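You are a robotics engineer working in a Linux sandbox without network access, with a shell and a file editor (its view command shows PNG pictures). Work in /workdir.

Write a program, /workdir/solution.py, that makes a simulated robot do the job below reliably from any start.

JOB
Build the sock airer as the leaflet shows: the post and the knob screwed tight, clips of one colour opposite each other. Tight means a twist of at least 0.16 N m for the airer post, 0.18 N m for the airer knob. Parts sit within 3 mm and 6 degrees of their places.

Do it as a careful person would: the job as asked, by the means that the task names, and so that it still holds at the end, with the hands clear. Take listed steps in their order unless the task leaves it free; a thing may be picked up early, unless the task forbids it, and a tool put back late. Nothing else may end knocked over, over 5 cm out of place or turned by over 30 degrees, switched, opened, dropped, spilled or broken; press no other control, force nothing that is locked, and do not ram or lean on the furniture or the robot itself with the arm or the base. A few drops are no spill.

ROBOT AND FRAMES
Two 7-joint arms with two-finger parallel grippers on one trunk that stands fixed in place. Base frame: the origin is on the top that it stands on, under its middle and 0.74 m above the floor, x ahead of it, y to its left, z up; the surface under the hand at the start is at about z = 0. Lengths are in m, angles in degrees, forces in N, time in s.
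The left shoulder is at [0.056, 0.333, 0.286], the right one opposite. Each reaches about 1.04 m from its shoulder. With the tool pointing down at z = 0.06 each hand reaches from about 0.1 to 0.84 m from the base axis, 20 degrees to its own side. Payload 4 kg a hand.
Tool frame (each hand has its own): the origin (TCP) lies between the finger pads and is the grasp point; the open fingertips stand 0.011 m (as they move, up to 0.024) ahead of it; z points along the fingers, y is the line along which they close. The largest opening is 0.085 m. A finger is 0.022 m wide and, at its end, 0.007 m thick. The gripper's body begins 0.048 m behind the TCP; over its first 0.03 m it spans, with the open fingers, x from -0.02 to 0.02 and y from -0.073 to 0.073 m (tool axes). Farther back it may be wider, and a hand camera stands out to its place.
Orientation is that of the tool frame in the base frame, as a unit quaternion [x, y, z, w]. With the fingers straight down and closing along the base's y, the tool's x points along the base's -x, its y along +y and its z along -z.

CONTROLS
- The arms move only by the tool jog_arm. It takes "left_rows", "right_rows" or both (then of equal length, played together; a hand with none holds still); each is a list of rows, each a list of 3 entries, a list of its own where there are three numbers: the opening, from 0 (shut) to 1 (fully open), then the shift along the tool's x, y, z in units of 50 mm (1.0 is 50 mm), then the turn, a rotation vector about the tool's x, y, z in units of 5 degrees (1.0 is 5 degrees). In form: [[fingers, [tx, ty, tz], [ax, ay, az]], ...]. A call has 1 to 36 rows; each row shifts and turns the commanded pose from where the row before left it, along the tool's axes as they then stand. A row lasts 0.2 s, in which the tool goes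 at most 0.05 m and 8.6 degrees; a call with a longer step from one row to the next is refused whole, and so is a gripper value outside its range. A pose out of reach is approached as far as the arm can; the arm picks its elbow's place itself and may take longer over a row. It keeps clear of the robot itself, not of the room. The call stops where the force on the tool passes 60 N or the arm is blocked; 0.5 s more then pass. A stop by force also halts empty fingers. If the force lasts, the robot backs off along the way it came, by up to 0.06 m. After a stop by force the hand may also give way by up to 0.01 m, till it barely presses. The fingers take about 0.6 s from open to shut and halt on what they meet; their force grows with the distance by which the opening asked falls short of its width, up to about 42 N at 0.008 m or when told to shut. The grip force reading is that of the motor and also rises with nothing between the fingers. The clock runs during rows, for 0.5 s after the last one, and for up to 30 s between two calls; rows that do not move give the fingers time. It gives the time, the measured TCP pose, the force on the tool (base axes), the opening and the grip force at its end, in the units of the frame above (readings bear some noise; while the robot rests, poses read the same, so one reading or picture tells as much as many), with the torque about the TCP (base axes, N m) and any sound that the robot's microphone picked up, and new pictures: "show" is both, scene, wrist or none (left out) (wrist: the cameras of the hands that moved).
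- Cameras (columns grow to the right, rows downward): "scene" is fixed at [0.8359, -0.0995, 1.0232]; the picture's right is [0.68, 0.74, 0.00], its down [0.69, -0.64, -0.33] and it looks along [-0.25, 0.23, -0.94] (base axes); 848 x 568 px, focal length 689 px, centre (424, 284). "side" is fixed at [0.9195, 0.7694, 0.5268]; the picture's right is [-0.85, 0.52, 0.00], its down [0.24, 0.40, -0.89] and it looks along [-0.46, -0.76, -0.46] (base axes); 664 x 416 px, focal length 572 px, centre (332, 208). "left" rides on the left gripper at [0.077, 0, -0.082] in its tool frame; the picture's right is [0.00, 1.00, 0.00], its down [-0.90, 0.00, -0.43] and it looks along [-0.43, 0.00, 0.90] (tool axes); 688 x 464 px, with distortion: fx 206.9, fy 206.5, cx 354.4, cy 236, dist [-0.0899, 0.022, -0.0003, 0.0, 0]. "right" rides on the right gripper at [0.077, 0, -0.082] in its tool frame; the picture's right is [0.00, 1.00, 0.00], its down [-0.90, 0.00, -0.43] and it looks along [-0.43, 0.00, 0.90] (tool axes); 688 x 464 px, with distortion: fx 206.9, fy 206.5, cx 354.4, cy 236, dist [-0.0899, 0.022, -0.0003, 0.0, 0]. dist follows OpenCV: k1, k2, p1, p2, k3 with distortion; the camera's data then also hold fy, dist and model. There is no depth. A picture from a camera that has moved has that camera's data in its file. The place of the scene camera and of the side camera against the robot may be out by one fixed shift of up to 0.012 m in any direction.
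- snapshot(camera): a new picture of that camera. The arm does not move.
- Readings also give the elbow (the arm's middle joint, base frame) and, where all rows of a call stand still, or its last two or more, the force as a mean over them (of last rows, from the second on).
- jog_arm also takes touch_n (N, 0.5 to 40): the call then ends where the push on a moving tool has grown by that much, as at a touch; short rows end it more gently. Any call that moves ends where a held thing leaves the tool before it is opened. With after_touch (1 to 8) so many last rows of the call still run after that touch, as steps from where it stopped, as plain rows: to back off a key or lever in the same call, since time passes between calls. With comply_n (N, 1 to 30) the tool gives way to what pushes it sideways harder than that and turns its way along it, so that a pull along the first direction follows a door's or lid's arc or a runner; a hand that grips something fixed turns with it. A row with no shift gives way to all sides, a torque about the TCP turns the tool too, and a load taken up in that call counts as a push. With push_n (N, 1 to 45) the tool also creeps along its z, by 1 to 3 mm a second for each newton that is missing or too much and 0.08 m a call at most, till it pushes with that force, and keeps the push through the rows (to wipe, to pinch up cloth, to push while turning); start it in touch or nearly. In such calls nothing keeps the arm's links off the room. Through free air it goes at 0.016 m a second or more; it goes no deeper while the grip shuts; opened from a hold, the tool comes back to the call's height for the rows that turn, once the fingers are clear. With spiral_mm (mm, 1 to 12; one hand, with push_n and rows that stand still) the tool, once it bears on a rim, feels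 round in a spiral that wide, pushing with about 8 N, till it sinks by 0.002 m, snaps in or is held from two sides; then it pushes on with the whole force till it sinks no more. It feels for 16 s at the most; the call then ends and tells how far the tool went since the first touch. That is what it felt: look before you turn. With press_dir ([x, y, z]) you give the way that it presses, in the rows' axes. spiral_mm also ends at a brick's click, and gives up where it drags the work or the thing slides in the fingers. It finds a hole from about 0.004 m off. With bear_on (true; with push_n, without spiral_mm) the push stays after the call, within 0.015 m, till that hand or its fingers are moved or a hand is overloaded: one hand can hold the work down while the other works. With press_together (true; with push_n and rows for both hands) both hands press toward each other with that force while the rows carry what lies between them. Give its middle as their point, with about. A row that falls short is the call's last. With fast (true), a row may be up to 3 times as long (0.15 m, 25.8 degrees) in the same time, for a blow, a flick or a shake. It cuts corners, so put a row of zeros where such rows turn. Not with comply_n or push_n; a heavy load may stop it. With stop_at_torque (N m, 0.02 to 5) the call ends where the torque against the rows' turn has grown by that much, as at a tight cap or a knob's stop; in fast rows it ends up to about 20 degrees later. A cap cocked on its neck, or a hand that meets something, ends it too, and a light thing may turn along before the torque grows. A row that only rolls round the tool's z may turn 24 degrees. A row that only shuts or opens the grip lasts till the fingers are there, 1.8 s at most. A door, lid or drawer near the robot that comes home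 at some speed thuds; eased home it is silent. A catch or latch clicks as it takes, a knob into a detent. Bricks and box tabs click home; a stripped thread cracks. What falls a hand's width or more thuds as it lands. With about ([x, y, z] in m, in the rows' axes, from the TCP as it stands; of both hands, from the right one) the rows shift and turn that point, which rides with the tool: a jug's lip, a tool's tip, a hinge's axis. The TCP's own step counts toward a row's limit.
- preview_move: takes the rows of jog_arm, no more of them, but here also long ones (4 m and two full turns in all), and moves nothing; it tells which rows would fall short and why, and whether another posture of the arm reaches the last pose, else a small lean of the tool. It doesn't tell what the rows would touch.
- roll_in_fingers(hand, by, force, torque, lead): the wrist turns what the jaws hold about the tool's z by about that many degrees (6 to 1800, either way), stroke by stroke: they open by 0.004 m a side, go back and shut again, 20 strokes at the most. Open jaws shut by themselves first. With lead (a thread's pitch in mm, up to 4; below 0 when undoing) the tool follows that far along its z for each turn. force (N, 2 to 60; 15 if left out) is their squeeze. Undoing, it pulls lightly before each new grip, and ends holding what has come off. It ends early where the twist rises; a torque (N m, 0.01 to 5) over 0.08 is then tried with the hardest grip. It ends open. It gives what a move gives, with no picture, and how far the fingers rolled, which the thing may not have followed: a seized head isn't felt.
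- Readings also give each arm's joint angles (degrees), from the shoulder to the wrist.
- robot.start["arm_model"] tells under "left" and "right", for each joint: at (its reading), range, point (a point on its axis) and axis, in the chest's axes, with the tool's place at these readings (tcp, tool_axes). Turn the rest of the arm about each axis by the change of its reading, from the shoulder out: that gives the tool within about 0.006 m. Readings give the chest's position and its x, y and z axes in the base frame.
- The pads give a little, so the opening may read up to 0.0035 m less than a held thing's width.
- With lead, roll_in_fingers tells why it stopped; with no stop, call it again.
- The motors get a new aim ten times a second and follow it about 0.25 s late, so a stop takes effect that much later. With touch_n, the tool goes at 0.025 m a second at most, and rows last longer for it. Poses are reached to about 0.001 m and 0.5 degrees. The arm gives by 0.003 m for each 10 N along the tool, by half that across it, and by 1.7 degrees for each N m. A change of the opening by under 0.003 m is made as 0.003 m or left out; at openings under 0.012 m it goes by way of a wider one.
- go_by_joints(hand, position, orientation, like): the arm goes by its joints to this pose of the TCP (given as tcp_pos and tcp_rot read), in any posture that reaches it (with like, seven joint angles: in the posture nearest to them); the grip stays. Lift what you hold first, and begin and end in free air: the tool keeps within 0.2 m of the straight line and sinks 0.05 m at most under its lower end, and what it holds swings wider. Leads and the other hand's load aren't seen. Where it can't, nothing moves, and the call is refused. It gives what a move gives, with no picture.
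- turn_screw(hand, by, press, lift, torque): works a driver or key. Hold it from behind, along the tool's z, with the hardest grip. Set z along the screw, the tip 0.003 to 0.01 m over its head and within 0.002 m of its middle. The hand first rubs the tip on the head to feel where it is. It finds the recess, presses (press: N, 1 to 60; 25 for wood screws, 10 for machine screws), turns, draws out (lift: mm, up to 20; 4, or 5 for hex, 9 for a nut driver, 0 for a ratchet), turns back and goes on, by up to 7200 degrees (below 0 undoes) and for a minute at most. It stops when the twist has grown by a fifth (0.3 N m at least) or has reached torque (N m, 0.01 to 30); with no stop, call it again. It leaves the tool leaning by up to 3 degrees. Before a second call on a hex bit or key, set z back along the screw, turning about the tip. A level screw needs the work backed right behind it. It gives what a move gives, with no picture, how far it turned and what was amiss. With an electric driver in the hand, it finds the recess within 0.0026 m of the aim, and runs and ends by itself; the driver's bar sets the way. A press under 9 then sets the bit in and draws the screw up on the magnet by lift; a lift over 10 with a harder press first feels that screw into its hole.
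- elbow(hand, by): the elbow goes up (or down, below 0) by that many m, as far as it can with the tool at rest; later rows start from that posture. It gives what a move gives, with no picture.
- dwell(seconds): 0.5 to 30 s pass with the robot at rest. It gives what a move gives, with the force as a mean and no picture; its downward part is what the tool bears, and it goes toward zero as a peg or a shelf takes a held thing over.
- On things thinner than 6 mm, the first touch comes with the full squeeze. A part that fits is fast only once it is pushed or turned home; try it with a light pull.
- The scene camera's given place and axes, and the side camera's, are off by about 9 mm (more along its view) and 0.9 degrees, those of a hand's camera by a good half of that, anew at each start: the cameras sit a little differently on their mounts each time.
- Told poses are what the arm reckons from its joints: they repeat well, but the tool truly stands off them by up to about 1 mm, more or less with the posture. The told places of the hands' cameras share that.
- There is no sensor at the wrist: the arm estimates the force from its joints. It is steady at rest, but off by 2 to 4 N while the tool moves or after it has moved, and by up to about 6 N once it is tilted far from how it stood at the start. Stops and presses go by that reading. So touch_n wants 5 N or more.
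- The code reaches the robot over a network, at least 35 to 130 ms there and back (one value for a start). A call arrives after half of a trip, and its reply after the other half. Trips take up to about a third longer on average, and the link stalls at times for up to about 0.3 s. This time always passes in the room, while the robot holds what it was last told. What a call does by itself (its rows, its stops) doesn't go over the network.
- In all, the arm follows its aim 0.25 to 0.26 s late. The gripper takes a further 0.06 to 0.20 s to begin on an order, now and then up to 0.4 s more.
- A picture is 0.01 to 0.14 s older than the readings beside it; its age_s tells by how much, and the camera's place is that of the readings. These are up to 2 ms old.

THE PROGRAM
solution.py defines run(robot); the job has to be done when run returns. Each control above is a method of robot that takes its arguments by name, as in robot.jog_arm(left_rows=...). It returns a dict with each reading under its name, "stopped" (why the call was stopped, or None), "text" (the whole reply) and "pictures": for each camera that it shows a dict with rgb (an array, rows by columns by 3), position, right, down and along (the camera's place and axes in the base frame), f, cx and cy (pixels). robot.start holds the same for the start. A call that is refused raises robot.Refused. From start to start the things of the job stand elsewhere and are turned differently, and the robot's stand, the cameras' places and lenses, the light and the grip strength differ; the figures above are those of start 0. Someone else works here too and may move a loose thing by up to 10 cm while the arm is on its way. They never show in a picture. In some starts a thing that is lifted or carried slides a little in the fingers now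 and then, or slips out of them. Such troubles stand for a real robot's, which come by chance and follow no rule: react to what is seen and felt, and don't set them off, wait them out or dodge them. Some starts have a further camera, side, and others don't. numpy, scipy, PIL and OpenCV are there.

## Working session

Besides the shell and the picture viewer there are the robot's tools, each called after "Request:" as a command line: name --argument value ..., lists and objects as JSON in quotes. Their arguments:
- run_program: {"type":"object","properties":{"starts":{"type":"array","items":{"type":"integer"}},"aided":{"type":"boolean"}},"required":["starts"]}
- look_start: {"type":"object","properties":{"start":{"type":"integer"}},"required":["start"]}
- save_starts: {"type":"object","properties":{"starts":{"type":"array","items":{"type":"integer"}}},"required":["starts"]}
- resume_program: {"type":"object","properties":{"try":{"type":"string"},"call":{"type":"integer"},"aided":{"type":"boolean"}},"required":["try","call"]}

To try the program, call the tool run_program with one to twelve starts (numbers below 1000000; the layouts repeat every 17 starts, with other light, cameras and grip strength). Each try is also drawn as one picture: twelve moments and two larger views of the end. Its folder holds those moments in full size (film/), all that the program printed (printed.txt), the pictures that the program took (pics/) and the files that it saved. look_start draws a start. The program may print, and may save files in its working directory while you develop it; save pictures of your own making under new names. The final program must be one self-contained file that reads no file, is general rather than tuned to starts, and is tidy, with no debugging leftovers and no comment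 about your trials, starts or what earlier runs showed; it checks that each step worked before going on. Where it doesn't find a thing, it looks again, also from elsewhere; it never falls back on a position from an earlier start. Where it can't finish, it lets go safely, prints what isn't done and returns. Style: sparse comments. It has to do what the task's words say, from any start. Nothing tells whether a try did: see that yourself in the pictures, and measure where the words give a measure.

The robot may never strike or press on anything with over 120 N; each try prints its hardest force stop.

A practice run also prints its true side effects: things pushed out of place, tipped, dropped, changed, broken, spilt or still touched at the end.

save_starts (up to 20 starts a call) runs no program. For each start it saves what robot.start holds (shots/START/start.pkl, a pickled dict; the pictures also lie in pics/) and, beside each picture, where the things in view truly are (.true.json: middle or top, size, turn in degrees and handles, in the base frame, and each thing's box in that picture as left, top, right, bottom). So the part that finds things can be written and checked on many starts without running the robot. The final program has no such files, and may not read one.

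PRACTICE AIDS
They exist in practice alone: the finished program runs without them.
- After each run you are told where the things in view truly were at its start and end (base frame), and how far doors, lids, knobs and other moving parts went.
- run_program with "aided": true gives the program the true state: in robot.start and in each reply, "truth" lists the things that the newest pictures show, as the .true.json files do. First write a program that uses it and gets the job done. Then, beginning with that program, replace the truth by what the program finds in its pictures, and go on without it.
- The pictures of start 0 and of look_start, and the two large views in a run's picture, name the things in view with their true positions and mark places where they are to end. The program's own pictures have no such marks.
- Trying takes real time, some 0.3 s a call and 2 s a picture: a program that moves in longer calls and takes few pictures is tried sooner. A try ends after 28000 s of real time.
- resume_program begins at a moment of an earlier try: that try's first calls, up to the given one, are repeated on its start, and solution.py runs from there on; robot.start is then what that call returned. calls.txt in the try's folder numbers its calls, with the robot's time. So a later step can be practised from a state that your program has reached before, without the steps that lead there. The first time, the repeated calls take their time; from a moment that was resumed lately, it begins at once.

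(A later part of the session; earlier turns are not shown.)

```bash
cd /workdir && cat src/c_hand.py src/d_find.py
```

```text
# ---------------------------------------------------------------- moving

CLEAR = 235  # TCP height at which empty fingers pass over everything
FULL_GAP, PALM = 85, 48
WRIST, REACH = 310, 708  # from the TCP back to the wrist; from the shoulder to the wrist
HOME = np.array([0, 15, 0, 85, 0, 80, 0])  # joint angles with room to all sides
BULK = [(77, 0, -82), (0, 50, -60), (0, -50, -60), (50, 25, -160), (50, -25, -160)]  # the hand ends 25 beyond these


def heading_of(tool):
    return bearing(tool[:2, 1]) - 90


def raised(pose, height):
    return shift(z=max(0, height - pose[2, 3])) @ pose


def ahead(tool, distance):
    """The tool pose moved level along its heading."""
    return frame(carry(yaw(heading_of(tool)), (distance, 0, 0))) @ tool


def viewpoint(point, distance, heading, lead=0.12):
    """The tool pose whose camera is this far above a point; lead is the slope of the line of sight."""
    return pointing(point, heading) @ shift(-77 + lead * distance, 0, 82 - distance)


class Hand:
    def __init__(self, robot, side):
        self.robot, self.side = robot, side
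        self.mount, self.skew, self.opening = np.zeros(6), np.eye(4), 1.0
        self.load, self.held, self.width, self.source = None, np.eye(4), 0.0, None
        self.read(robot.start)
        self.bracket = inv(self.pose) @ camera_pose(robot.start['pictures'][side])
        self.model, self.chest = robot.start['arm_model'][side], 1000 * np.array(robot.start['chest position'])
        self.shoulder = self.chest + 1000 * np.array(self.model['point'][1])
        self.roll_sign = -np.sign(np.dot(self.model['axis'][6], self.model['tool_axes'][2]))

    def read(self, reply):
        def get(name):
            return np.array(reply[f'{self.side}_{name}'], float)

        self.aim = self.pose = frame(1000 * get('tcp_pos'), Rotation.from_quat(get('tcp_rot')).as_matrix()) @ self.skew
        self.gap, self.joints = 1000 * get('width'), get('joint angles')
        self.elbow = 1000 * get('elbow')[2]
        self.force, self.torque, self.stopped = get('force'), get('torque'), reply['stopped']

    def call(self, control, **arguments):
        try:
            self.read(getattr(self.robot, control)(**arguments))
        except self.robot.Refused as refusal:
            raise Trouble(f'{control} was refused: {refusal}') from refusal

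    def rest(self):
        self.call('dwell', seconds=0.6)

    def play(self, poses, **options):
        """Goes through the poses, one a row. True if nothing stopped the hand."""
        for start in range(0, len(poses), 36):
            rows, aim = [], self.aim
            for pose in poses[start:start + 36]:
                step = untwist(self.skew @ inv(aim) @ pose @ inv(self.skew))
                rows.append([self.opening, (step[:3] / 50).tolist(), (step[3:] / 5).tolist()])
                aim = pose
            self.call('jog_arm', **{f'{self.side}_rows': rows}, **options)
            if self.load and self.gap < self.width - 5:
                raise Trouble(f'the part has left the {self.side} hand')
            if self.stopped:
                return False
            if self.is_at(aim, 3):
                self.aim = aim
        return True

    def outward(self, point):
        return bearing(np.subtract(point[:2], self.shoulder[:2]))

    def wrist_roll(self, tool):
        """About where the last joint stands at this pose."""
        return wrap(180 + self.roll_sign * (heading_of(tool) - self.outward(tool[:3, 3])))

    def overreach(self, tool):
        wrist = carry(tool, (0, 0, -WRIST)) - self.shoulder
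        return max(0, norm(wrist[:2]) - np.sqrt(max(0, REACH ** 2 - wrist[2] ** 2)))

    def within_reach(self, tool):
        return frame(carry(yaw(self.outward(tool[:3, 3])), (-self.overreach(tool), 0, 0))) @ tool

    def path(self, goal, stride):
        start = self.aim
        turn = wrap(heading_of(goal) - heading_of(start))
        both = self.joints[4] + self.joints[6]
        roll = both + wrap(self.wrist_roll(start) - both) - np.clip(self.joints[4], -35, 35)
        roll += self.roll_sign * (turn - wrap(self.outward(goal[:3, 3]) - self.outward(start[:3, 3])))
        if abs(roll) > 185 and abs(turn) > 12:
            turn -= 360 * self.roll_sign * np.sign(roll)
        rest = untwist(inv(yaw(turn) @ start) @ goal)[3:]
        run = goal[:3, 3] - start[:3, 3]
        count = int(max(1, np.ceil(norm(run) / stride), np.ceil((abs(turn) + norm(rest)) / 8.3)))
        return [frame(start[:3, 3] + part * run, (yaw(part * turn) @ start @ twist([0, 0, 0, *part * rest]))[:3, :3])
                for part in np.arange(1, count + 1) / count]

    def is_at(self, goal, slack):
        off = untwist(inv(goal) @ self.pose)
        return norm(off[:3]) < slack and norm(off[3:]) < 0.6 * slack

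    def glide(self, goal, stride, slack):
        if not self.play([self.within_reach(pose) for pose in self.path(goal, stride) + [goal]]):
            raise Trouble(f'the {self.side} hand was stopped: {self.stopped}')
        return self.is_at(self.within_reach(goal), slack)

    def move(self, goal, stride=38):
        """A straight move through free air."""
        for _ in range(3):
            if self.glide(goal, stride, 2.8):
                return
            self.aim = self.pose
        raise Trouble(f'the {self.side} hand does not get where it should')

    def rise(self, height, stride=38):
        if self.pose[2, 3] < height - 2:
            self.move(raised(self.aim, height), stride)

    def travel(self, goal, height=CLEAR):
        """Up to a safe height, across, and down to the goal."""
        self.rise(height)
        above = raised(goal, max(height, self.aim[2, 3]))
        twisted = (self.joints[5] < 0 or abs(self.joints[4]) > 100) and norm(above[:2, 3] - self.aim[:2, 3]) > 120
        if twisted or not self.glide(above, 38, 12) or (self.joints[5] < 0 and tilt(above) > 170):
            self.go_home()
            self.move(raised(goal, max(height, CLEAR) + 40))
        if self.elbow < 470:
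            self.call('elbow', hand=self.side, by=0.1)
        if not self.is_at(goal, 2.5):
            self.move(goal)

    def pose_at(self, joints):
        pose = frame(self.chest)
        for point, axis, turn in zip(self.model['point'], self.model['axis'], joints - self.model['at']):
            pivot = frame(1000 * np.array(point))
            pose = pose @ pivot @ twist([0, 0, 0, *turn * np.array(axis)]) @ inv(pivot)
        return pose @ frame(1000 * np.array(self.model['tcp']), np.transpose(self.model['tool_axes']))

    def go_home(self):
        """Straightens a twisted arm, in short hops by its joints."""
        self.glide(raised(self.pose, CLEAR + 40), 38, 12)
        start, hops = self.joints, int(np.abs(HOME - self.joints).max() // 45) + 1
        for like in np.linspace(start, HOME, hops + 1)[1:]:
            goal = raised(self.pose_at(like), CLEAR + 70)
            with suppress(Trouble):
                self.call('go_by_joints', hand=self.side, position=(goal[:3, 3] / 1000).tolist(),
                          orientation=Rotation.from_matrix(goal[:3, :3]).as_quat().tolist(), like=like.tolist())

    def feel(self, goal, stride, push=6):
        """Moves gently toward the goal. True if it got there without touching anything."""
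        return self.play(self.path(goal, stride), touch_n=push)

    def set_gap(self, gap):
        self.opening = float(np.clip(gap / FULL_GAP, 0, 1))
        self.play([self.aim] * 2)

    def withdraw(self):
        self.aim = self.pose
        self.move(shift(z=25) @ self.aim, 10)

    def let_go(self, slack):
        self.load = None
        self.set_gap(self.gap + slack)
        self.withdraw()

    def get_clear(self):
        """Rises after a mishap, with the part if the fingers still have it."""
        self.rest()
        if self.gap < self.width - 5:
            self.load = None
        if not self.load and self.opening == 0:
            self.set_gap(self.gap + 12)
        if self.pose[2, 3] < CLEAR - 5:
            self.glide(shift(z=25) @ self.pose, 10, 3)
            if not self.glide(raised(self.pose, CLEAR), 38, 12):
                self.go_home()

    def put_back(self):
        if self.load:
            self.travel(shift(z=70) @ self.source, CLEAR + 70)
            self.feel(self.source, 2)
            self.let_go(10)

    def snap(self):
        """Takes a picture; from then on the tool's pose is reckoned from the camera's."""
        self.rest()
        view = View(self.robot.snapshot(camera=self.side)['pictures'][self.side], self.bracket, self.gap, self.mount)
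        self.skew = self.skew @ inv(self.pose) @ view.tool
        self.aim = self.pose = view.tool
        return view

    def easy_heading(self, point, headings=range(0, 360, 15)):
        """Of these headings, the nearest one that leaves the wrist room to turn."""
        def effort(heading):
            roll = self.wrist_roll(pointing((*point[:2], 0), heading))
            return abs(roll - self.wrist_roll(self.pose)) + 9 * max(0, abs(roll) - 105)

        return min(headings, key=effort)

    def look(self, point, distance, heading=None, lead=0.12):
        self.travel(viewpoint(point, distance, self.easy_heading(point) if heading is None else heading, lead))
        return self.snap()

    def park(self):
        spot = (450, np.sign(self.shoulder[1]) * 490, 280)
        if norm(self.pose[:3, 3] - spot) > 10:
            self.travel(pointing(spot, self.easy_heading(spot)), 280)


# ---------------------------------------------------------------- finding

SLIDING = (6, 6, 0.5, 0, 0, 0)
TURNING = (6, 6, 0.5, 0, 0, 6)


def best(found, least):
    """The poses among (pose, support) that are supported well enough, the best first."""
    return [pose for pose, support in sorted(found, key=lambda item: -item[1]) if support > least]


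def lying(pose):
    return tilt(pose) > 45


def trays(view):
    return [cv2.boxPoints(cv2.minAreaRect(blob.astype(np.float32))) for blob in view.blobs('grey', 15, 25000, 90000)]


def floor_at(view, xy):
    return FLOOR * any(cv2.pointPolygonTest(tray, tuple(map(float, xy[:2])), False) > 0 for tray in trays(view))


def spot_upright(view, shape, colour, level, areas, z=None, among=(), turn=0):
    """Upright parts at height z or on the floor, whose colour shows best so far above their bottom."""
    found = []
    for blob in view.blobs(colour, level + (FLOOR if z is None else z), *areas)[:6]:
        middle = oblong(blob)[0]
        guess = place(middle, floor_at(view, middle) if z is None else z)
        found.append(fit(shape, guess, [view], (9, 9, 1 + view.depth_doubt, 0, 0, turn),
                         (14, 14, view.depth_doubt, 0, 0, turn), among=among))
    return best(found, 0.5)


def spot_foot(view):
    return spot_upright(view, FOOT, 'white', 12, (6000, 17000), 0)


def spot_hub(view):
    return spot_upright(view, HUB, 'teal', 20, (1300, 7000), turn=45)


def spot_disc(view):
    return spot_upright(view, DISC, 'yellow', 10, (1200, 3800))


def refit_post(view, pose, span=5):
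    if not lying(pose):
        return fit(POST, pose, [view], (9, 9, 2, 0, 0, 0), (2 * span, 2 * span, 0, 0, 0, 0))
    about = place(carry(pose, (0, 0, 60)), pose[2, 3], bearing(pose[:2, 2]))
    return fit(POST, pose, [view], (9, 9, 0.5, 0, 1, 9), (1.5 * span, span, 0, 0, 0, 1.5 * span), about)


def spot_post(view):
    guesses = []
    for blob in view.blobs('wood', 19, 500, 3500)[:3]:
        middle, heading = oblong(blob)[:2]
        guesses += [place(middle, floor_at(view, middle) + 13.3, heading + flip) @ pitch(87) @ shift(z=-43)
                    for flip in (0, 180)]
    guesses += [place(oblong(blob)[0], FLOOR) for blob in view.blobs('wood', FLOOR + 43, 80, 2500)[:3]]
    return best([refit_post(view, guess, 7) for guess in guesses], 0.5)


def spot_knob(view, among):
    """From above the knob is round if it stands; if it lies, it is oblong with the shiny loop beside it."""
    found = []
    beside = np.dstack(np.meshgrid(np.arange(15, 27), np.arange(-7, 8), [0]))
    for blob in view.blobs('teal', 22, 450, 1200):
        middle, heading, length, width = oblong(blob)
        if width < 19 or length > 48 or not view.visible(np.array([(*middle, 22)]), among)[0]:
            continue
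        floor = floor_at(view, middle)
        if width > 27:
            found.append(place(middle, floor))
        else:
            sides = [place(middle, floor + 15, heading + turn) for turn in (90, -90)]
            side = max(sides, key=lambda side: view.sample(view.rgb, view.pixels(carry(side, beside))).mean(2).std())
            found.append(side @ pitch(90) @ shift(z=-10.5))
    return found


def refit_knob(view, pose):
    if not lying(pose):
        return fit(KNOB, pose, [view], SLIDING, (3, 3, 0, 0, 0, 0))
    return fit(KNOB, pose, [view], TURNING, (2, 2, 0, 0, 0, 6), frame(carry(pose, (0, 0, 10))))


def loop_heading(view, axis):
    """The heading of the bare wire loop on the knob, seen from straight above."""
    turn, radius = np.meshgrid(np.radians(np.arange(0, 360, 6)), np.arange(3, 9.5))
    points = np.dstack([axis[0] + radius * np.cos(turn), axis[1] + radius * np.sin(turn), KNOB_TOP - 3 + 0 * turn])
    saturation = cv2.cvtColor(np.maximum(view.sample(view.rgb, view.pixels(points)), 0), cv2.COLOR_RGB2HSV)[..., 1]
    return np.angle(-(saturation * np.exp(2j * turn)).sum(), deg=True) / 2


def spot_arms(view, among):
    found = []
    for blob in view.blobs('white', RACK + 10, 700, 3200)[:8]:
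        middle, heading, length, _ = oblong(blob)
        if 85 < length < 130:
            guesses = [place(middle, RACK - 18, heading + flip) @ shift(-46.5) for flip in (0, 180)]
            found.append(max((fit(ARM, guess, [view], TURNING, (9, 6, 0, 0, 0, 9), guess @ shift(46.5), among)
                              for guess in guesses), key=lambda item: item[1]))
    return best(found, 0.55)


def obstacles(view, own):
    """Points on the trays' rims and on the outlines of the parts other than the one at own."""
    points = [np.zeros((1, 2))]
    for corners in trays(view):
        corners += 3 * (corners.mean(0) - corners) / norm(corners[0] - corners.mean(0))
        points += [np.linspace(a, b, 100) for a, b in zip(corners, np.roll(corners, 1, 0))]
    for colour in ('teal', 'yellow', 'wood'):
        points += [blob for blob in view.blobs(colour, 18, 200, 7000)
                   if cv2.pointPolygonTest(blob.astype(np.float32), tuple(map(float, own[:2])), True) < -3]
    return np.concatenate(points)


def room(tool, gap, points):
    """How far the fingers stay from the nearest of these points."""
    tips = place(carry(tool, (0, 0, finger_reach(gap) - 6)), 0, heading_of(tool))
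    x, y = np.abs(carry(inv(tips), np.c_[points, 0 * points[:, 0]])[:, :2]).T
    return np.maximum(x - 13, np.abs(y - gap / 2 - 2) - 6).min()
```

```bash
cd /workdir && cat src/e_job.py
```

```text
# ---------------------------------------------------------------- the job

POST_TRAY, MIDDLE, ARM_TRAY = (510, -280), (490, 0), (510, 300)
CLIP_COLOURS = ('blue', 'orange', 'blue', 'orange')
ATTEMPTS = 6
SLANT = 15  # a lying part is taken at this lean, so that the hand stays above level when the part stands
FIRM = 0.26  # N m, with a margin over what counts as tight


def pinch(point, heading, width, lean=0.0):
    """The tool pose whose fingertips, shut to this width, end at the point."""
    return pointing(point, heading, lean) @ shift(z=-finger_reach(width))


class Job:
    def __init__(self, robot):
        self.left, self.right = Hand(robot, 'left'), Hand(robot, 'right')
        self.axis, self.heading = np.array(MIDDLE, float), 0.0
        self.built = [(FOOT, np.eye(4))]
        self.mark, self.top = (FOOT, 0), RACK + 15
        self.cross, self.arm_seats = None, ARM_SEATS

    # ------------------------------------------------------------ looking

    def base(self):
        return place(self.axis, 0, self.heading)

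    def standing(self, *left_out, base=None):
        """What is built so far, where it now stands."""
        base = self.base() if base is None else base
        return [(shape, base @ seat) for shape, seat in self.built if shape not in left_out]

    def crowding(self, tool):
        """How much too near the airer the hand would be, going down at this pose."""
        radius = SOCKET + EYE + 14 if any(shape is ARM for shape, _ in self.built) else 40
        return max(0, radius + 45 - norm(carry(tool, BULK)[:, :2] - self.axis, axis=1).min())

    def make_way(self, hand):
        (self.left if hand is self.right else self.right).park()

    def find(self, hand, name, spot, near, z=0):
        """Looks for a thing from one place after another; gives the view and the poses found."""
        self.make_way(hand)
        for aside in ((0, 0), (-50, 90), (-50, -90), (60, 0)):
            view = hand.look((*np.add(near[:2], aside), z), 317 - z)
            poses = spot(view)
            if poses:
                return view, poses
        raise Trouble(f'{name} is nowhere to be seen')

    def close_look(self, hand, point, distance, headings=range(0, 360, 15)):
        crowding = {heading: self.crowding(viewpoint(point, distance, heading)) for heading in headings}
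        free = [heading for heading in headings if crowding[heading] == min(crowding.values())]
        return hand.look(point, distance, hand.easy_heading(point, free))

    def locate(self, views, stages=4):
        """Finds the airer again by the part that shows its place best, searching ever more widely."""
        shape, z = self.mark
        left_out, turns = (ARM, DISC) if shape is self.cross else (shape,), shape in (HUB, self.cross)
        found, least = None, 0.5
        for far, span, turn in ((0, 0, 0), (0, 8, 10), (0, 8, 45), (120, 5, 10))[:stages]:
            guess = self.base() @ shift(z=z)
            guess = search(shape, guess, views, np.array([far, far, 0, 0, 0, 0]), guess)
            pose, support = fit(shape, guess, views, (span + 4, span + 4, 0.7, 0, 0, turns * (turn + 6)),
                                (span, span, 0, 0, 0, turns * turn), among=self.standing(*left_out, base=guess @ shift(z=-z)))
            if support > least:
                found, least = pose, support + 0.04
            if least > 0.8:
                break
        if found is None:
            raise Trouble('the airer is not where it was')
        self.axis, self.heading = found[:2, 3], bearing(found[:2, 0])

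    def look_at_airer(self, hand, heading=None, distance=325):
        self.make_way(hand)
        view = hand.look((*self.axis, 0), distance, heading, lead=(distance - 325) / 700)
        self.locate([view])
        return view

    def sits(self, view, shape, seat, slack):
        wanted = self.base() @ seat
        pose, support = fit(shape, wanted, [view], (1, 1, 3, 1.5, 1.5, 5), (2, 2, 0, 0, 0, 4), among=self.standing(shape))
        return support > (0.35 if shape is KNOB else 0.45) and abs(pose[2, 3] - wanted[2, 3]) < slack and tilt(pose) < 6

    def calibrate(self, hand, hub, lowest):
        """Finds how the hand's camera sits on its mount, from several views of the hub."""
        hand.mount[:] = 0
        views, seen, among = [], [], self.standing(HUB, FOOT)
        first = hand.easy_heading(hub[:3, 3], hand.outward(hub[:3, 3]) + np.array([-90, 90]))
        inward = carry(yaw(hand.outward(hub[:3, 3])), (-70, 0, 0))
        for turn, higher, aside in ((0, 110, 0), (0, 0, 0), (180, 0, 0), (180, 110, 0), (180, 55, 1)):
            hand.travel(pointing((*hub[:2, 3], lowest + higher) + aside * inward, first + turn), lowest)
            views.append(hand.snap())
            pose, support = fit(HUB, hub, views[-1:], (15, 15, 12, 0, 0, 5), (20, 20, 18, 0, 0, 0), among=among)
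            if support < 0.5:
                raise Trouble('the hub is not where it was')
            seen.append(pose[:3, 3] - hub[:3, 3])
        system = np.concatenate([np.c_[np.eye(3)[:, :2], -view.told[:3, :3]] for view in views])
        solution = np.linalg.lstsq(system, np.concatenate(seen), rcond=None)[0]
        hand.mount[:3] = solution[2:]
        if fit(HUB, shift(*solution[:2]) @ hub, views, (5, 5, 0.3, 0, 0, 5), among=among, mount=hand.mount)[1] < 0.72:
            raise Trouble('the views of the hub do not agree')

    def prepare_right(self):
        self.axis = self.find(self.right, 'the foot', spot_foot, self.axis)[1][0][:2, 3]
        view, (hub, *_) = self.find(self.right, 'the hub', spot_hub, POST_TRAY)
        posts = spot_post(view)
        self.calibrate(self.right, place(hub[:2, 3], floor_at(view, hub[:2, 3]), bearing(hub[:2, 0])),
                       100 if posts and lying(posts[0]) else 185)

    def prepare_left(self):
        self.look_at_airer(self.right)
        self.make_way(self.left)
        self.calibrate(self.left, self.base() @ shift(z=COLLAR), 200)

    # ------------------------------------------------------------ taking

    def grasp(self, hand, tool, width, slack, height=CLEAR, part=None):
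        """Closes the fingers at this pose. False if something was in their way."""
        hand.set_gap(width + slack)
        hand.travel(shift(z=28) @ tool, height)
        if part and fit(*part, [hand.snap()], (1, 1, 1, 0, 0, 0), (1.5, 1.5, 0, 0, 0, 0))[1] < 0.33:
            raise Trouble('a part is not where it was')
        if not hand.feel(tool, 3, 7) and hand.pose[2, 3] > tool[2, 3] + 2:
            hand.rise(height)
            return False
        hand.set_gap(0)
        if not width - 4.5 < hand.gap < width + 2:
            raise Trouble('the fingers did not close on the part')
        return True

    def take(self, hand, shape, pose, grips, height, points=None):
        """Takes a part by the first of the grips (tool, width, slack) that has room."""
        if points is not None:
            grips = sorted(grips, key=lambda grip: self.crowding(grip[0]) - min(1.5, room(grip[0], grip[1] + grip[2], points)))
        for tool, width, slack in grips[:3]:
            brushes = max(map(self.crowding, hand.path(tool, 38))) > self.crowding(tool) + 5
            if self.grasp(hand, tool, width, slack, CLEAR if brushes else height, (shape, pose)):
                hand.load, hand.held, hand.width, hand.source = shape, inv(hand.pose) @ pose, hand.gap, hand.pose
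                return hand.move(shift(z=25) @ hand.aim, 8)
        raise Trouble('the fingers find no room beside the part')

    def take_round(self, hand, shape, pose, depth, width, points):
        headings = hand.outward(pose[:3, 3]) + np.arange(60, 301, 30)
        headings = sorted(headings, key=lambda heading: abs(wrap(heading - heading_of(hand.pose))))
        grips = [(pinch(carry(pose, (0, 0, depth)), heading, width), width, 10) for heading in headings]
        self.take(hand, shape, pose, grips, 80, points)

    def take_post(self, hand):
        self.look_at_airer(hand)
        view, (pose, *_) = self.find(hand, 'the post', spot_post, POST_TRAY)
        if not lying(pose):
            heading = hand.easy_heading(pose[:3, 3])
            pose = self.confirmed(refit_post(hand.look(carry(pose, (0, 0, 90)), 200, heading, lead=0.3), pose))
            return self.take(hand, POST, pose, [(pointing(carry(pose, (0, 0, 99)), heading), 30, 16)], 190)
        points, floor = obstacles(view, carry(pose, (0, 0, 43))), floor_at(view, carry(pose, (0, 0, 60)))
        pose = self.confirmed(refit_post(self.close_look(hand, carry(pose, (0, 0, 65)), 170), pose))
        grips = [(ahead(pinch((*carry(pose, (0, 0, along))[:2], floor + 5), bearing(-pose[:2, 2]), width, -SLANT), 3),
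                  width, 7) for along, width in ((79, 30), (46, 22), (38, 22), (30, 22))]
        self.take(hand, POST, pose, grips, 110, points)
        hand.rise(200)

    def take_hub(self, hand):
        view, (pose, *_) = self.find(hand, 'the hub', spot_hub, POST_TRAY)
        points = obstacles(view, pose[:3, 3])
        headings = [hand.easy_heading(pose[:3, 3], bearing(pose[:2, 0]) + np.array([k, k + 180])) for k in (0, 90)]
        view = hand.look(carry(pose, (0, 0, 20)), 150, headings[0])
        pose = self.confirmed(fit(HUB, pose, [view], TURNING, (5, 5, 0, 0, 0, 5)))
        headings = [heading + wrap(bearing(pose[:2, 0]) - heading, 90) for heading in headings]
        self.take(hand, HUB, pose, [(pinch(carry(pose, (0, 0, 3)), heading, 56), 56, 9) for heading in headings], 80, points)

    def take_arm(self, hand):
        poses = self.find(hand, 'an arm', lambda view: spot_arms(view, self.standing()), ARM_TRAY, RACK)[1]
        pose = min(poses, key=lambda pose: pose[0, 3])
        view = hand.look(carry(pose, (60, 0, 28)), 150, bearing(-pose[:2, 0]))
        pose = self.confirmed(fit(ARM, pose, [view], TURNING, (4, 4, 0, 0, 0, 0)))
        self.take(hand, ARM, pose, [(pinch(carry(pose, (5, 0, 19)), bearing(-pose[:2, 0]), 13), 13, 12)], 130)

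    def take_disc(self, hand):
        view, (pose, *_) = self.find(hand, 'the lock disc', spot_disc, POST_TRAY)
        points = obstacles(view, pose[:3, 3])
        view = self.close_look(hand, carry(pose, (0, 0, 10)), 150)
        pose = self.confirmed(fit(DISC, pose, [view], SLIDING, (5, 5, 0, 0, 0, 0)))
        self.take_round(hand, DISC, pose, 1.3, 54, points)

    def take_knob(self, hand):
        view, (pose, *_) = self.find(hand, 'the knob', lambda view: spot_knob(view, self.standing()), POST_TRAY)
        middle = carry(pose, (0, 0, 10))
        points, floor = obstacles(view, middle), floor_at(view, middle)
        view = self.close_look(hand, middle, 145)
        poses = spot_knob(view, self.standing())
        pose = self.confirmed(refit_knob(view, poses[0]) if poses else (None, 0), 0.42)
        if not lying(pose):
            return self.take_round(hand, KNOB, pose, 3, 30, points)
        tool = pinch((*carry(pose, (0, 0, 12))[:2], floor + 6.5), bearing(-pose[:2, 2]), 30, -SLANT)
        self.take(hand, KNOB, pose, [(ahead(tool, 1), 30, 12)], 100)

    def take_clip(self, hand, colour, lean):
        def spot(view):
            return spot_upright(view, CAP, colour, 78, (300, 1100), RACK - 66, self.standing())

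        pose = self.find(hand, f'a {colour} clip', spot, ARM_TRAY, RACK)[1][0]
        heading = hand.easy_heading(pose[:3, 3], (-90, 90))
        pose = self.confirmed(fit(CAP, pose, [hand.look(carry(pose, (0, 0, 78)), 140, heading)], SLIDING, (4, 4, 0, 0, 0, 0)))
        pose = place(pose[:2, 3], pose[2, 3], heading)
        tips = carry(pose, (0, 0, 67 + 11 * np.sin(np.radians(lean))))
        self.take(hand, CLIP, pose, [(ahead(pinch(tips, heading, 26, lean), -lean / 5), 26, 10)], 130)
        hand.move(shift(z=55) @ hand.aim, 12)

    @staticmethod
    def confirmed(found, least=0.5):
        if found[1] < least:
            raise Trouble('a part is not where it was')
        return found[0]

    # ------------------------------------------------------------ setting

    def view_load(self, hand):
        """Takes a picture and finds the held part in it, also after it has slid between the pads."""
        view = hand.snap()
        pose, pads, among = view.tool @ hand.held, view.tool @ shift(z=15), self.standing()
        found = fit(hand.load, pose, [view], (0.7, 0.7, 0.7, 0.7, 0.7, 0.7), about=pads, among=among)
        for turn, play, enough in ((0, 0, 0.85), (0, 10, 0.85), (20, 10, 0.55), (-20, 10, 0.55)):
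            if found[1] < enough:
                guess = pads @ pitch(turn) @ inv(pads) @ pose
                slid = fit(hand.load, guess, [view], (5, 0.7, 5, 0.7, 5, 0.7), (10, 0, 12, 0, play, 0), pads, among)
                found = slid if slid[1] > found[1] + 0.06 else found
        if found[1] < 0.35:
            raise Trouble('the part is not in the fingers as it should be')
        hand.held = inv(view.tool) @ found[0]
        view.screens.append((hand.load, found[0]))
        return view

    def set_in(self, hand, seat, entry, headings, press, slack):
        """Lowers the held part onto its seat, which it begins to enter so far above it."""
        def tool_at(height):
            pivot = frame((self.base() @ seat)[:3, 3])
            tool = shift(z=height) @ self.base() @ seat @ inv(hand.held)
            return tool if heading is None else pivot @ yaw(heading - heading_of(tool)) @ inv(pivot) @ tool

        def seated():
            self.view_load(hand)
            note('depth', hand.pose[2, 3] - tool_at(0)[2, 3], hand.pose[:2, 3] - tool_at(0)[:2, 3], tilt(hand.pose @ hand.held))
            return hand.pose[2, 3] - tool_at(0)[2, 3] < slack - 1

        lean, over = 180 - tilt(inv(hand.held)), max(entry, self.top - seat[2, 3]) + 18
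        heading = None if headings is None else hand.easy_heading(self.axis, headings)
        if heading is not None and lean > 42:
            for heading in np.sign(hand.shoulder[1]) * np.array([70, 85, 100]):
                if not hand.overreach(shift(30) @ tool_at(over)):
                    break
        hand.travel(ahead(tool_at(over), 77 if lean < 42 else 150), tool_at(over)[2, 3])
        first = self.view_load(hand)
        self.locate([first])
        hand.move(tool_at(over), 25)
        if over > entry + 30:
            hand.move(tool_at(entry + 18), 12)
        for _ in range(3):
            if not hand.feel(tool_at(entry + 5), 1.2):
                hand.move(shift(z=6) @ hand.aim, 3)
            view = self.view_load(hand)
            self.locate([view], 2)
            hub_heading = self.heading  # the hub turns freely, so only the last view tells its heading
            with suppress(Trouble):
                self.locate([first, view], 1)
            self.heading = hub_heading
            off = untwist(inv(tool_at(entry + 5) @ hand.held) @ hand.pose @ hand.held)
            note('off', off)
            if norm(off[:2]) < 1.2 and norm(off[3:]) < 1.5:
                break
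        hand.feel(tool_at(entry + 3), 0.25)
        if hand.feel(tool_at(entry - 4), 0.4):
            hand.feel(tool_at(-press), 1.2)
        if seated():
            return
        if press > 0:
            hand.play([hand.aim] * 5, push_n=8, spiral_mm=2.5, press_dir=(-hand.pose[2, :3]).tolist())
            note('spiral', hand.stopped)
        if not seated():
            hand.move(shift(z=tool_at(entry + 5)[2, 3] - hand.pose[2, 3]) @ hand.aim, 5)
            raise Trouble('the part does not go in')

    def mount(self, hand, take, shape, seat, entry, headings=None, press=5, slack=4):
        """Fetches a part, sets it on the airer and makes sure that it sits there."""
        if hand.load or hand.source is None or not self.sits(self.look_at_airer(hand), shape, seat, slack):
            if not hand.load:
                take(hand)
            self.set_in(hand, seat, entry, headings, press, slack)
            seat = place(seat[:2, 3], seat[2, 3], bearing((hand.pose @ hand.held)[:2, 0]) - self.heading)
            hand.let_go(8 if shape is ARM else 14)
            hand.move(shift(z=35) @ hand.aim)
            view = hand.snap()
            if shape in (ARM, CLIP):
                self.locate([view], 3)
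            if not self.sits(view, shape, seat, slack):
                raise Trouble('the part does not sit in its place')
        hand.source = None
        self.built.append((shape, seat))

    # ------------------------------------------------------------ screwing

    def run_down(self, hand, tool):
        """Rolls the part down its thread till it bears."""
        if not self.grasp(hand, tool, 30, 14):
            raise Trouble('the fingers cannot get round the part')
        for _ in range(3):
            hand.call('roll_in_fingers', hand=hand.side, by=1440, force=20, torque=0.12, lead=1.5)
            if hand.stopped:
                break
        hand.set_gap(44)
        hand.withdraw()

    def tighten(self, hand, tool, width):
        """Turns a part up to a firm twist. Where the pads or the foot slip first, the hand bears down as well."""
        if not self.grasp(hand, tool, width, 16):
            raise Trouble('the fingers cannot get round the part')
        for press in ({}, dict(push_n=20, bear_on=True)):
            if press:
                hand.play([hand.aim] * 6, **press)
                hand.opening = 0
                hand.play([hand.aim] * 4, **press)
            start = heading_of(hand.pose)
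            hand.play([hand.aim @ yaw(angle) for angle in np.arange(1, 31) * 1.5], stop_at_torque=0.55, **press)
            loaded, halted = hand.torque[2], 'torque' in (hand.stopped or '')
            hand.set_gap(width + 16)
            note('twist', wrap(start - heading_of(hand.pose)), loaded, hand.torque[2], halted)
            if halted or loaded - hand.torque[2] > FIRM:
                return hand.withdraw()
        raise Trouble('the part does not get tight')

    def settle(self, hand, shape, z):
        """Notes that the last part is screwed down to this height, and checks it."""
        hand.move(shift(z=35) @ hand.aim)
        self.built[-1] = (shape, shift(z=z))
        if not self.sits(hand.snap(), shape, shift(z=z), 3):
            raise Trouble('the part is not screwed down')

    # ------------------------------------------------------------ the steps

    def set_post(self):
        self.mount(self.right, self.take_post, POST, shift(z=BOSS + 5), STUD_TOP - BOSS - 5, range(0, 360, 15))
        self.top = POST_TOP + 5

    def screw_post(self):
        hand, heading = self.right, self.right.outward(self.axis) + 180
        self.look_at_airer(hand, heading)
        self.run_down(hand, pointing((*self.axis, COLLAR + 14), heading))
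        self.look_at_airer(hand, heading + 30)
        self.tighten(hand, pointing((*self.axis, POST_TOP - PALM + 6), heading + 30), 30)
        self.settle(hand, POST, BOSS)

    def set_hub(self):
        self.heading = self.left.outward(self.axis) + 45
        self.mount(self.right, self.take_hub, HUB, shift(z=COLLAR), POST_TOP - COLLAR, self.heading + np.arange(0, 360, 90))
        self.built[-1], self.mark = (HUB, shift(z=COLLAR)), (HUB, COLLAR)

    def set_arm(self, number):
        self.mount(self.left, self.take_arm, ARM, ARM_SEATS[number], 18)

    def set_disc(self):
        self.mount(self.right, self.take_disc, DISC, shift(z=ARM_TOP + 0.7), POST_TOP - ARM_TOP,
                   self.heading + np.arange(45, 360, 90))
        self.mark = (DISC, ARM_TOP + 0.7)

    def set_knob(self):
        self.mount(self.right, self.take_knob, KNOB, shift(z=DISC_TOP + 3), POST_TOP - DISC_TOP - 3, range(0, 360, 15))
        self.top = KNOB_TOP + 3

    def screw_knob(self):
        hand, heading = self.right, self.right.outward(self.axis) + 180
        self.look_at_airer(hand, heading)
        self.run_down(hand, pinch((*self.axis, DISC_TOP + 6), heading, 30))
        wire = loop_heading(self.look_at_airer(hand, heading), self.axis)
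        self.tighten(hand, pinch((*self.axis, DISC_TOP + 23.5), heading + 30 + wrap(wire - heading - 30, 180), 4), 4.5)
        self.settle(hand, KNOB, DISC_TOP)

    def arm_skews(self, hand):
        """Finds the hub and tells how far each arm is turned in its socket."""
        self.mark = (HUB, COLLAR)
        view = self.look_at_airer(hand)
        self.arm_seats, among = [], self.standing(ARM)
        for seat in ARM_SEATS:
            pose = self.confirmed(fit(ARM, self.base() @ seat, [view], (0.4, 0.4, 0.5, 0, 0, 9), (0, 0, 0, 0, 0, 10), among=among))
            self.arm_seats.append(inv(self.base()) @ pose)
        self.built = [part for part in self.built if part[0] is not ARM] + [(ARM, seat) for seat in self.arm_seats]
        self.cross = cross_of(self.arm_seats)
        self.mark = (self.cross, 0)
        return [wrap(bearing(seat[:2, 0]), 90) for seat in self.arm_seats]

    def nearer_hand(self):
        return min((self.left, self.right), key=lambda hand: norm(hand.shoulder[:2] - self.axis) - 60 * (hand is self.left))

    def align_arms(self):
        """Tightening the knob drags the arms round in their sockets, so they are pinched back into line."""
        hand = self.nearer_hand()
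        for allowed in (1.5, 2.0, 2.5):
            skews = self.arm_skews(hand)
            note('skews', np.array(skews), self.axis, self.heading)
            if np.abs(skews).max() < allowed:
                return
            for seat, skew in zip(ARM_SEATS, skews):
                if abs(skew) > 1.5:
                    bar = self.base() @ seat @ shift(45, 0, 20)
                    heading = hand.easy_heading(bar[:3, 3], bearing(bar[:2, 0]) + np.array([0, 180]))
                    if self.grasp(hand, pinch(bar[:3, 3], heading, 13), 13, 22):
                        hand.let_go(22)
        if np.abs(self.arm_skews(hand)).max() > 3:
            raise Trouble('the arms do not stay in line')

    def set_clip(self, number):
        hand, seat = self.left, self.arm_seats[number] @ shift(EYE, 0, 28 - 66)
        cap = carry(self.base() @ seat, (0, 0, 67 + 76))
        facing = hand.outward(cap) + 180
        lean = next((lean for lean in (0, 10, 20) if not hand.overreach(pinch(cap, facing, 26, lean))), 30)
        self.mount(hand, lambda hand: self.take_clip(hand, CLIP_COLOURS[number], lean), CLIP, seat, 66,
                   facing + np.array([0] if lean else [-60, 0, 60]), press=-1, slack=8)

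    def finish(self):
        self.align_arms()
        hand = self.nearer_hand()
        view = self.look_at_airer(hand, distance=380)
        caps = [carry(self.base() @ seat, (EYE, 0, 40)) for seat in self.arm_seats]
        for cap, colour in zip(caps, CLIP_COLOURS):
            if not any(norm(oblong(blob)[0] - cap[:2]) < 8 for blob in view.blobs(colour, cap[2], 250, 1100)):
                raise Trouble(f'one of the {colour} clips is not in its eye')
        hand.park()

    def steps(self):
        return [('finding the parts', self.prepare_right),
                ('setting the post on the foot', self.set_post),
                ('screwing the post tight', self.screw_post),
                ('setting the hub', self.set_hub),
                ('finding the hub again', self.prepare_left),
                *((f'setting arm {n + 1}', partial(self.set_arm, n)) for n in range(4)),
                ('setting the lock disc', self.set_disc),
                ('setting the knob', self.set_knob),
                ('screwing the knob tight', self.screw_knob),
                ('lining up the arms', self.align_arms),
                *((f'hanging clip {n + 1}', partial(self.set_clip, n)) for n in range(4)),
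                ('the last check', self.finish)]

    def persist(self, step):
        for attempt in range(ATTEMPTS):
            try:
                for hand in (self.left, self.right) if attempt else ():
                    hand.get_clear()
                return step()
            except Trouble as trouble:
                note('TROUBLE', trouble)
                if attempt == ATTEMPTS - 1:
                    raise

    def give_up(self):
        for hand in (self.left, self.right):
            for action in (hand.get_clear, hand.put_back, hand.park):
                try:
                    action()
                except Trouble as trouble:
                    print(trouble)


def run(robot):
    job = Job(robot)
    steps = job.steps()
    for number, (_, step) in enumerate(steps):
        try:
            job.persist(step)
        except Trouble as trouble:
            job.give_up()
            print(f'Stopped, as {trouble}. Not done:', ', '.join(name for name, _ in steps[number:]))
            return
    print('The airer is built.')
```

```bash
cd /workdir && cat dev.py stub.sh build.py ed.py lg.sh dv.py tru.py yaws.py; cat solution.py; ls runs | tail -30
```

```text
# development harness: runs src/*.py with logging, saved views and checkpoints
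import sys,glob,pickle,re,time,traceback,os
import numpy as np
sys.path.insert(0,'/workdir')
np.set_printoptions(precision=2,suppress=True,linewidth=220)
G={}
ROOT='/workdir/src'
def load():
    for f in sorted(glob.glob(ROOT+'/[a-z]_*.py')): exec(compile(open(f).read(),f,'exec'),G)
    return G
LOG=[]; STATE={'calls':0,'time':0,'pics':0}
def extra(r): return ' | '.join(l for l in r['text'].split('\n') if l and not re.match(r'(left|right)_|chest|time',l))[:400]
def fmt(a):
    if isinstance(a,dict) and 'text' in a: return extra(a)
    if isinstance(a,(float,np.floating)): return f'{a:.2f}'
    return str(a)
def log(*a):
    LOG.append(f"[{STATE['calls']} t{STATE['time']:.0f} p{STATE['pics']}] "+' '.join(map(fmt,a)))
    open('log.txt','a').write(LOG[-1]+'\n')
class Wrap:
    def __init__(s,r): s._r=r; s.start=r.start; s.Refused=r.Refused
    def __getattr__(s,n):
        f=getattr(s._r,n)
        def g(**k):
            STATE['calls']+=1; r=f(**k); STATE['time']=r.get('time',STATE['time'])
            if n=='dwell': pass
            elif n!='snapshot':
                h='left' if 'left_rows' in k or k.get('hand')=='left' else 'right'
                o={a:b for a,b in k.items() if 'rows' not in a and a not in('hand','position','orientation','like','press_dir')}
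                log('   ',n,h[0],len(k.get(h+'_rows',[])),o or '',np.array(r[h+'_tcp_pos'])*1000,'F',r[h+'_force'],'Tz',r[h+'_torque'][2],'w',round(r[h+'_width']*1000,1),'q',np.round(r[h+'_joint angles']).astype(int),r['stopped'] or '',*( [r] if re.search('sound|heard|thud|click|crack',r['text']) else []))
            else: STATE['last']=r
            return r
        return g
def instrument():
    G['note']=lambda *a:log('NOTE',*a)
    H=G['Hand']; snap=H.snap
    def mysnap(self):
        v=snap(self); STATE['pics']+=1; v.n=STATE['pics']; p=dict(STATE['last']['pictures'][self.side]); p.pop('rgb')
        pickle.dump(dict(pic=p,jpg=G['cv2'].imencode('.png',STATE['last']['pictures'][self.side]['rgb'])[1],tool=self.pose,bracket=self.bracket,gap=self.gap,mount=self.mount.copy(),side=self.side,joints=self.joints,truth=STATE['last'].get('truth')),open(f'v{v.n:03d}.pkl','wb')); return v
    H.snap=mysnap
    fit=G['fit']; names={id(v):k for k,v in G.items() if isinstance(v,G['Shape'])}
    def myfit(shape,pose,views,sigma,*a,**k):
        p,s=fit(shape,pose,views,sigma,*a,**k); d=G['untwist'](np.linalg.inv(pose)@p)
        log('  fit',names.get(id(shape),'CROSS'),[v.n for v in views],f'{s:.2f}',p[:3,3],'tilt',G['tilt'](p),'hd',G['bearing'](p[:2,0]),'d',d,*(['mount',k['mount']] if k.get('mount') is not None else []))
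        FITS.append((names.get(id(shape),'CROSS'),[v.n for v in views],p,s,pose)); return p,s
    G['fit']=myfit
FITS=[]
def pack(job):
    names={id(v):k for k,v in G.items() if isinstance(v,G['Shape'])}
    d={k:v for k,v in job.__dict__.items() if k not in('left','right','built','mark','cross')}; d['mark']=(names.get(id(job.mark[0]),'CROSS'),job.mark[1])
    d['built']=[(names[id(s)],p) for s,p in getattr(job,'built',[])]
    d['hands']={h:{k:getattr(getattr(job,h),k) for k in('mount','opening','bracket','skew')} for h in('left','right')}
    return d
def make(robot,ck=None,at=None):
    load(); instrument()
    if ck:
        st=pickle.load(open(ck,'rb')); am=st['arm_model']; r=robot.dwell(seconds=0.5); r['arm_model']=am; r['pictures']={h:dict(position=[0,0,0],right=[1,0,0],down=[0,1,0],along=[0,0,1]) for h in('left','right')}; robot.start=r
        STATE['calls']=(at or st['calls'])+1
    w=Wrap(robot); job=G['Job'](w)
    if ck:
        d=st['job']
        for h,v in d.pop('hands').items(): getattr(job,h).__dict__.update(v); getattr(job,h).read(r)
        b=d.pop('built'); job.__dict__.update(d); job.cross=G['cross_of'](job.arm_seats) if job.mark[0]=='CROSS' else None; job.mark=(G.get(job.mark[0],job.cross),job.mark[1])
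        if b: job.built=[(G[n],p) for n,p in b]
    return job,w
def checkpoint(job,w,name):
    pickle.dump(dict(job=pack(job),calls=STATE['calls'],arm_model=w.start['arm_model']),open(f'ck_{name}.pkl','wb'))
def main(robot,first=0,last=99,ck=None,after=None,at=None):
    job,w=make(robot,ck,at)
    try:
        for i,(name,step) in enumerate(job.steps()):
            if first<=i<=last:
                checkpoint(job,w,i); log('STEP',i,name); job.persist(step)
            if i==last+1: checkpoint(job,w,i); log('STEP',i)
        if after: after(job,w)
    except Exception as e:
        log('FAIL',repr(e),traceback.format_exc().split('\n')[-7:-1] if not isinstance(e,G['Trouble']) else [l.strip()[-40:] for l in traceback.format_exc().split('\n') if 'File' in l])
    pickle.dump(FITS,open('fits.pkl','wb'))
    print('\n'.join(l for l in LOG if re.search('FAIL|TROUBLE',l))[:1500]); print(LOG[-1][:40])
#!/bin/bash
# freezes src for a dev run and writes the stub
d=/workdir/frozen/$(date +%d%H%M%S); mkdir -p $d; cp /workdir/src/*.py $d
cat > /workdir/solution.py <<E2
import sys
sys.path.insert(0,"/workdir")
import dev
dev.ROOT="$d"
def run(robot): dev.main(robot${1:+, $1})
E2
# joins src/*.py into one self-contained file
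import glob,re,sys
s=''.join(open(f).read() for f in sorted(glob.glob('/workdir/src/[a-z]_*.py')))
s=re.sub(r'(?m)^ *note\(.*\)\n','',s)
s=s.replace("except Trouble as trouble:\n                if attempt","except Trouble:\n                if attempt")
open(sys.argv[1] if len(sys.argv)>1 else '/workdir/solution.py','w').write(s)
def sub(f,old,new,count=1):
    s=open(f).read(); assert s.count(old)>=1,(f,old); open(f,'w').write(s.replace(old,new,count))
def between(f,a,b,new):
    s=open(f).read(); i=s.index(a); j=s.index(b,i); open(f,'w').write(s[:i]+new+s[j:])
A,B,C,D,E=['src/'+n+'.py' for n in('a_core','b_parts','c_hand','d_find','e_job')]
#!/bin/bash
# lg.sh RUN[.START] [first call [last call [grep [width]]]] : compact log
r=${1%%.*}; s=${1#*.}; [ "$s" = "$1" ] && s='*'
f=$(ls -d /workdir/runs/$(printf %03d $r)_start$s | head -1)/log.txt
awk -v a="${2:-0}" -v b="${3:-99999}" '{n=substr($1,2)+0} n>=a && n<=b' $f | sed -E 's/ +/ /g; s/\[ /[/g; s/ \]/]/g; s/jog_arm/j/; s/stopped in row ([0-9]+) \([a-z]+ hand\): the (force|torque)[^;]*;[^[]*/STOP\1 /; s/ tilt 0.00//' | grep -E "${4:-.}" | cut -c1-${5:-230}
import sys,pickle,glob,json,time
for _f in sorted(glob.glob('/workdir/src/[a-z]_*.py')): exec(compile(open(_f).read(),_f,'exec'))
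from mont import mont
CROSS=cross_of(ARM_SEATS)
np.set_printoptions(precision=2,suppress=True,linewidth=200)
def snap(run,name,cam,mount=np.zeros(6)):
    r=pickle.load(open(f'/workdir/runs/{run}/snap_{name}.pkl','rb'))
    tool=frame(1000*np.array(r[cam+'_tcp_pos']),Rotation.from_quat(r[cam+'_tcp_rot']).as_matrix())
    return View(r['pictures'][cam],inv(tool)@camera_pose(r['pictures'][cam]),1000*r[cam+'_width'],mount)
def overlay(v,items,size=440,pad=12,among=()):
    P=np.concatenate([v.pixels(v.edges(s,p,among)[0]) for s,p in items]+[np.zeros((0,2))])
    if not len(P): P=np.array([[0,0],[680,460.]])
    c=(P.min(0)+P.max(0))/2; h=(P.max(0)-P.min(0)).max()/2+pad; k=size/(2*h)
    M=np.array([[k,0,size/2-k*c[0]],[0,k,size/2-k*c[1]]])
    im=np.clip(cv2.warpAffine(v.rgb,M,(size,size),flags=cv2.INTER_CUBIC),0,255).astype(np.uint8)[:,:,::-1].copy()
    for p in P@M[:,:2].T+M[:,2]: cv2.circle(im,(int(p[0]*16),int(p[1]*16)),16,(0,0,255),-1,cv2.LINE_AA,4)
    return im
def merit(shape,pose,V,among=()):
    t=n=0
    for v in V:
        P,N=v.edges(shape,pose,among)
        if not len(P): continue
        f,w,_=v.trace(P,N,1.5); m=((v.pixels(P)-f)*N).sum(1); t+=(w*np.exp(-(m/.5)**2)).sum(); n+=len(P)
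    return t/n
def tune(make,x,items,sigma,steps=(1,.5,.25,.12)):
    x=np.array(x,float); items=[list(i) for i in items]
    def f(x):
        s=make(*x); return np.mean([merit(s,fit(s,p,V,sigma)[0] if refit else p,V) for p,V in items])
    for st in steps:
        for rep in range(2):
            for i in items: i[0]=fit(make(*x),i[0],i[1],sigma)[0]
            refit=False; b=f(x)
            for k in range(len(x)):
                for d in(st,-st):
                    for _ in range(3):
                        y=x.copy(); y[k]+=d; c=f(y)
                        if c>b: x,b=y,c
                        else: break
        print(st,x,round(b,3))
    return x,[i[0] for i in items]
def rundir(n):
    r,_,s=str(n).partition('.'); return glob.glob(f'/workdir/runs/{int(r):03d}_start{s or "*"}')[0]
def view(run,n,mount=None):
    d=pickle.load(open(f'{rundir(run)}/v{n:03d}.pkl','rb')); p=d['pic']; p['rgb']=cv2.imdecode(d['jpg'],1)
    v=View(p,d['bracket'] if 'bracket' in d else inv(d['tool'])@camera_pose(p),d['gap'],d['mount'] if mount is None else mount); v.n=n; v.raw=p['rgb']; v.truth=d.get('truth'); return v
def fits(run): return pickle.load(open(f'{rundir(run)}/fits.pkl','rb'))
def show(run,ns,cols=3,size=440,out='view/a.png',pad=25):
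    F=fits(run); ims=[]
    for n in ns:
        v=view(run,abs(n)); L={}
        for name,vs,p,s,_ in F:
            if abs(n) in vs and (name not in L or s>=L[name][1]-.06): L[name]=(p,s)
        im=overlay(v,[(globals()[k],p) for k,(p,s) in L.items()] if n>0 else [],size,pad)
        cv2.putText(im,f'{abs(n)} '+' '.join(f'{k} {s:.2f}' for k,(p,s) in L.items()),(4,16),0,.5,(0,255,255),1); ims.append(im)
    mont(ims,out,cols)
if __name__=='__main__': show(sys.argv[1],[int(a) for a in sys.argv[2:]])
# tru.py RUN.START name-regex [first last]: prints the true place of things in the saved views whenever it changes
import sys,pickle,glob,re,numpy as np
r,_,s=sys.argv[1].partition('.'); d=glob.glob(f'/workdir/runs/{int(r):03d}_start{s or "*"}')[0]; last={}
for f in sorted(glob.glob(d+'/v*.pkl')):
    n=int(f[-7:-4])
    if len(sys.argv)>3 and not int(sys.argv[3])<=n<=int(sys.argv[4]): continue
    t=pickle.load(open(f,'rb')).get('truth') or []
    if isinstance(t,dict): t=t['things']
    for x in t:
        if 'centre' in x and re.search(sys.argv[2],x['name']):
            k=(x['name'],tuple(x['centre']),x.get('yaw'))
            if k not in last: print(n,x['name'],x['centre'],x.get('yaw'),x.get('size'))
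            last[k]=1
# yaws.py RUN.START first last : true yaw of the built parts per view
import sys,pickle,glob,numpy as np
r,_,s=sys.argv[1].partition('.'); d=glob.glob(f'/workdir/runs/{int(r):03d}_start{s or "*"}')[0]; last=None
for n in range(int(sys.argv[2]),int(sys.argv[3])+1):
    try: t=pickle.load(open(f'{d}/v{n:03d}.pkl','rb')).get('truth') or []
    except FileNotFoundError: break
    T={x['name']:x for x in t if 'centre' in x}; hub=T.get('airer hub',{}).get('yaw',0)
    line=' '.join(f"{k.split()[-1]} {T[k]['yaw']:.0f} z{T[k]['centre'][2]*1000:.0f}" for k in('airer foot','airer post','airer hub','lock disc','airer knob') if k in T)+' arms '+str([(round((x['yaw']-hub+45)%90-45),round(x['centre'][2]*1000)) for x in t if x['name']=='airer arm' and 'centre' in x and x['centre'][2]>.1])
    if line!=last: print(n,line)
    last=line
import sys
sys.path.insert(0,"/workdir")
import dev
dev.ROOT="/workdir/frozen/29015424"
def run(robot): dev.main(robot)
025_start0
026_start0
027_start7
028_start7
029_start7
030_start7
031_start18
031_start20
031_start25
031_start30
032_start18
032_start19
032_start20
032_start21
032_start25
032_start28
032_start30
032_start32
033_start22
033_start23
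033_start24
033_start26
033_start27
033_start29
033_start31
033_start33
033_start34
033_start37
033_start45
033_start47
```

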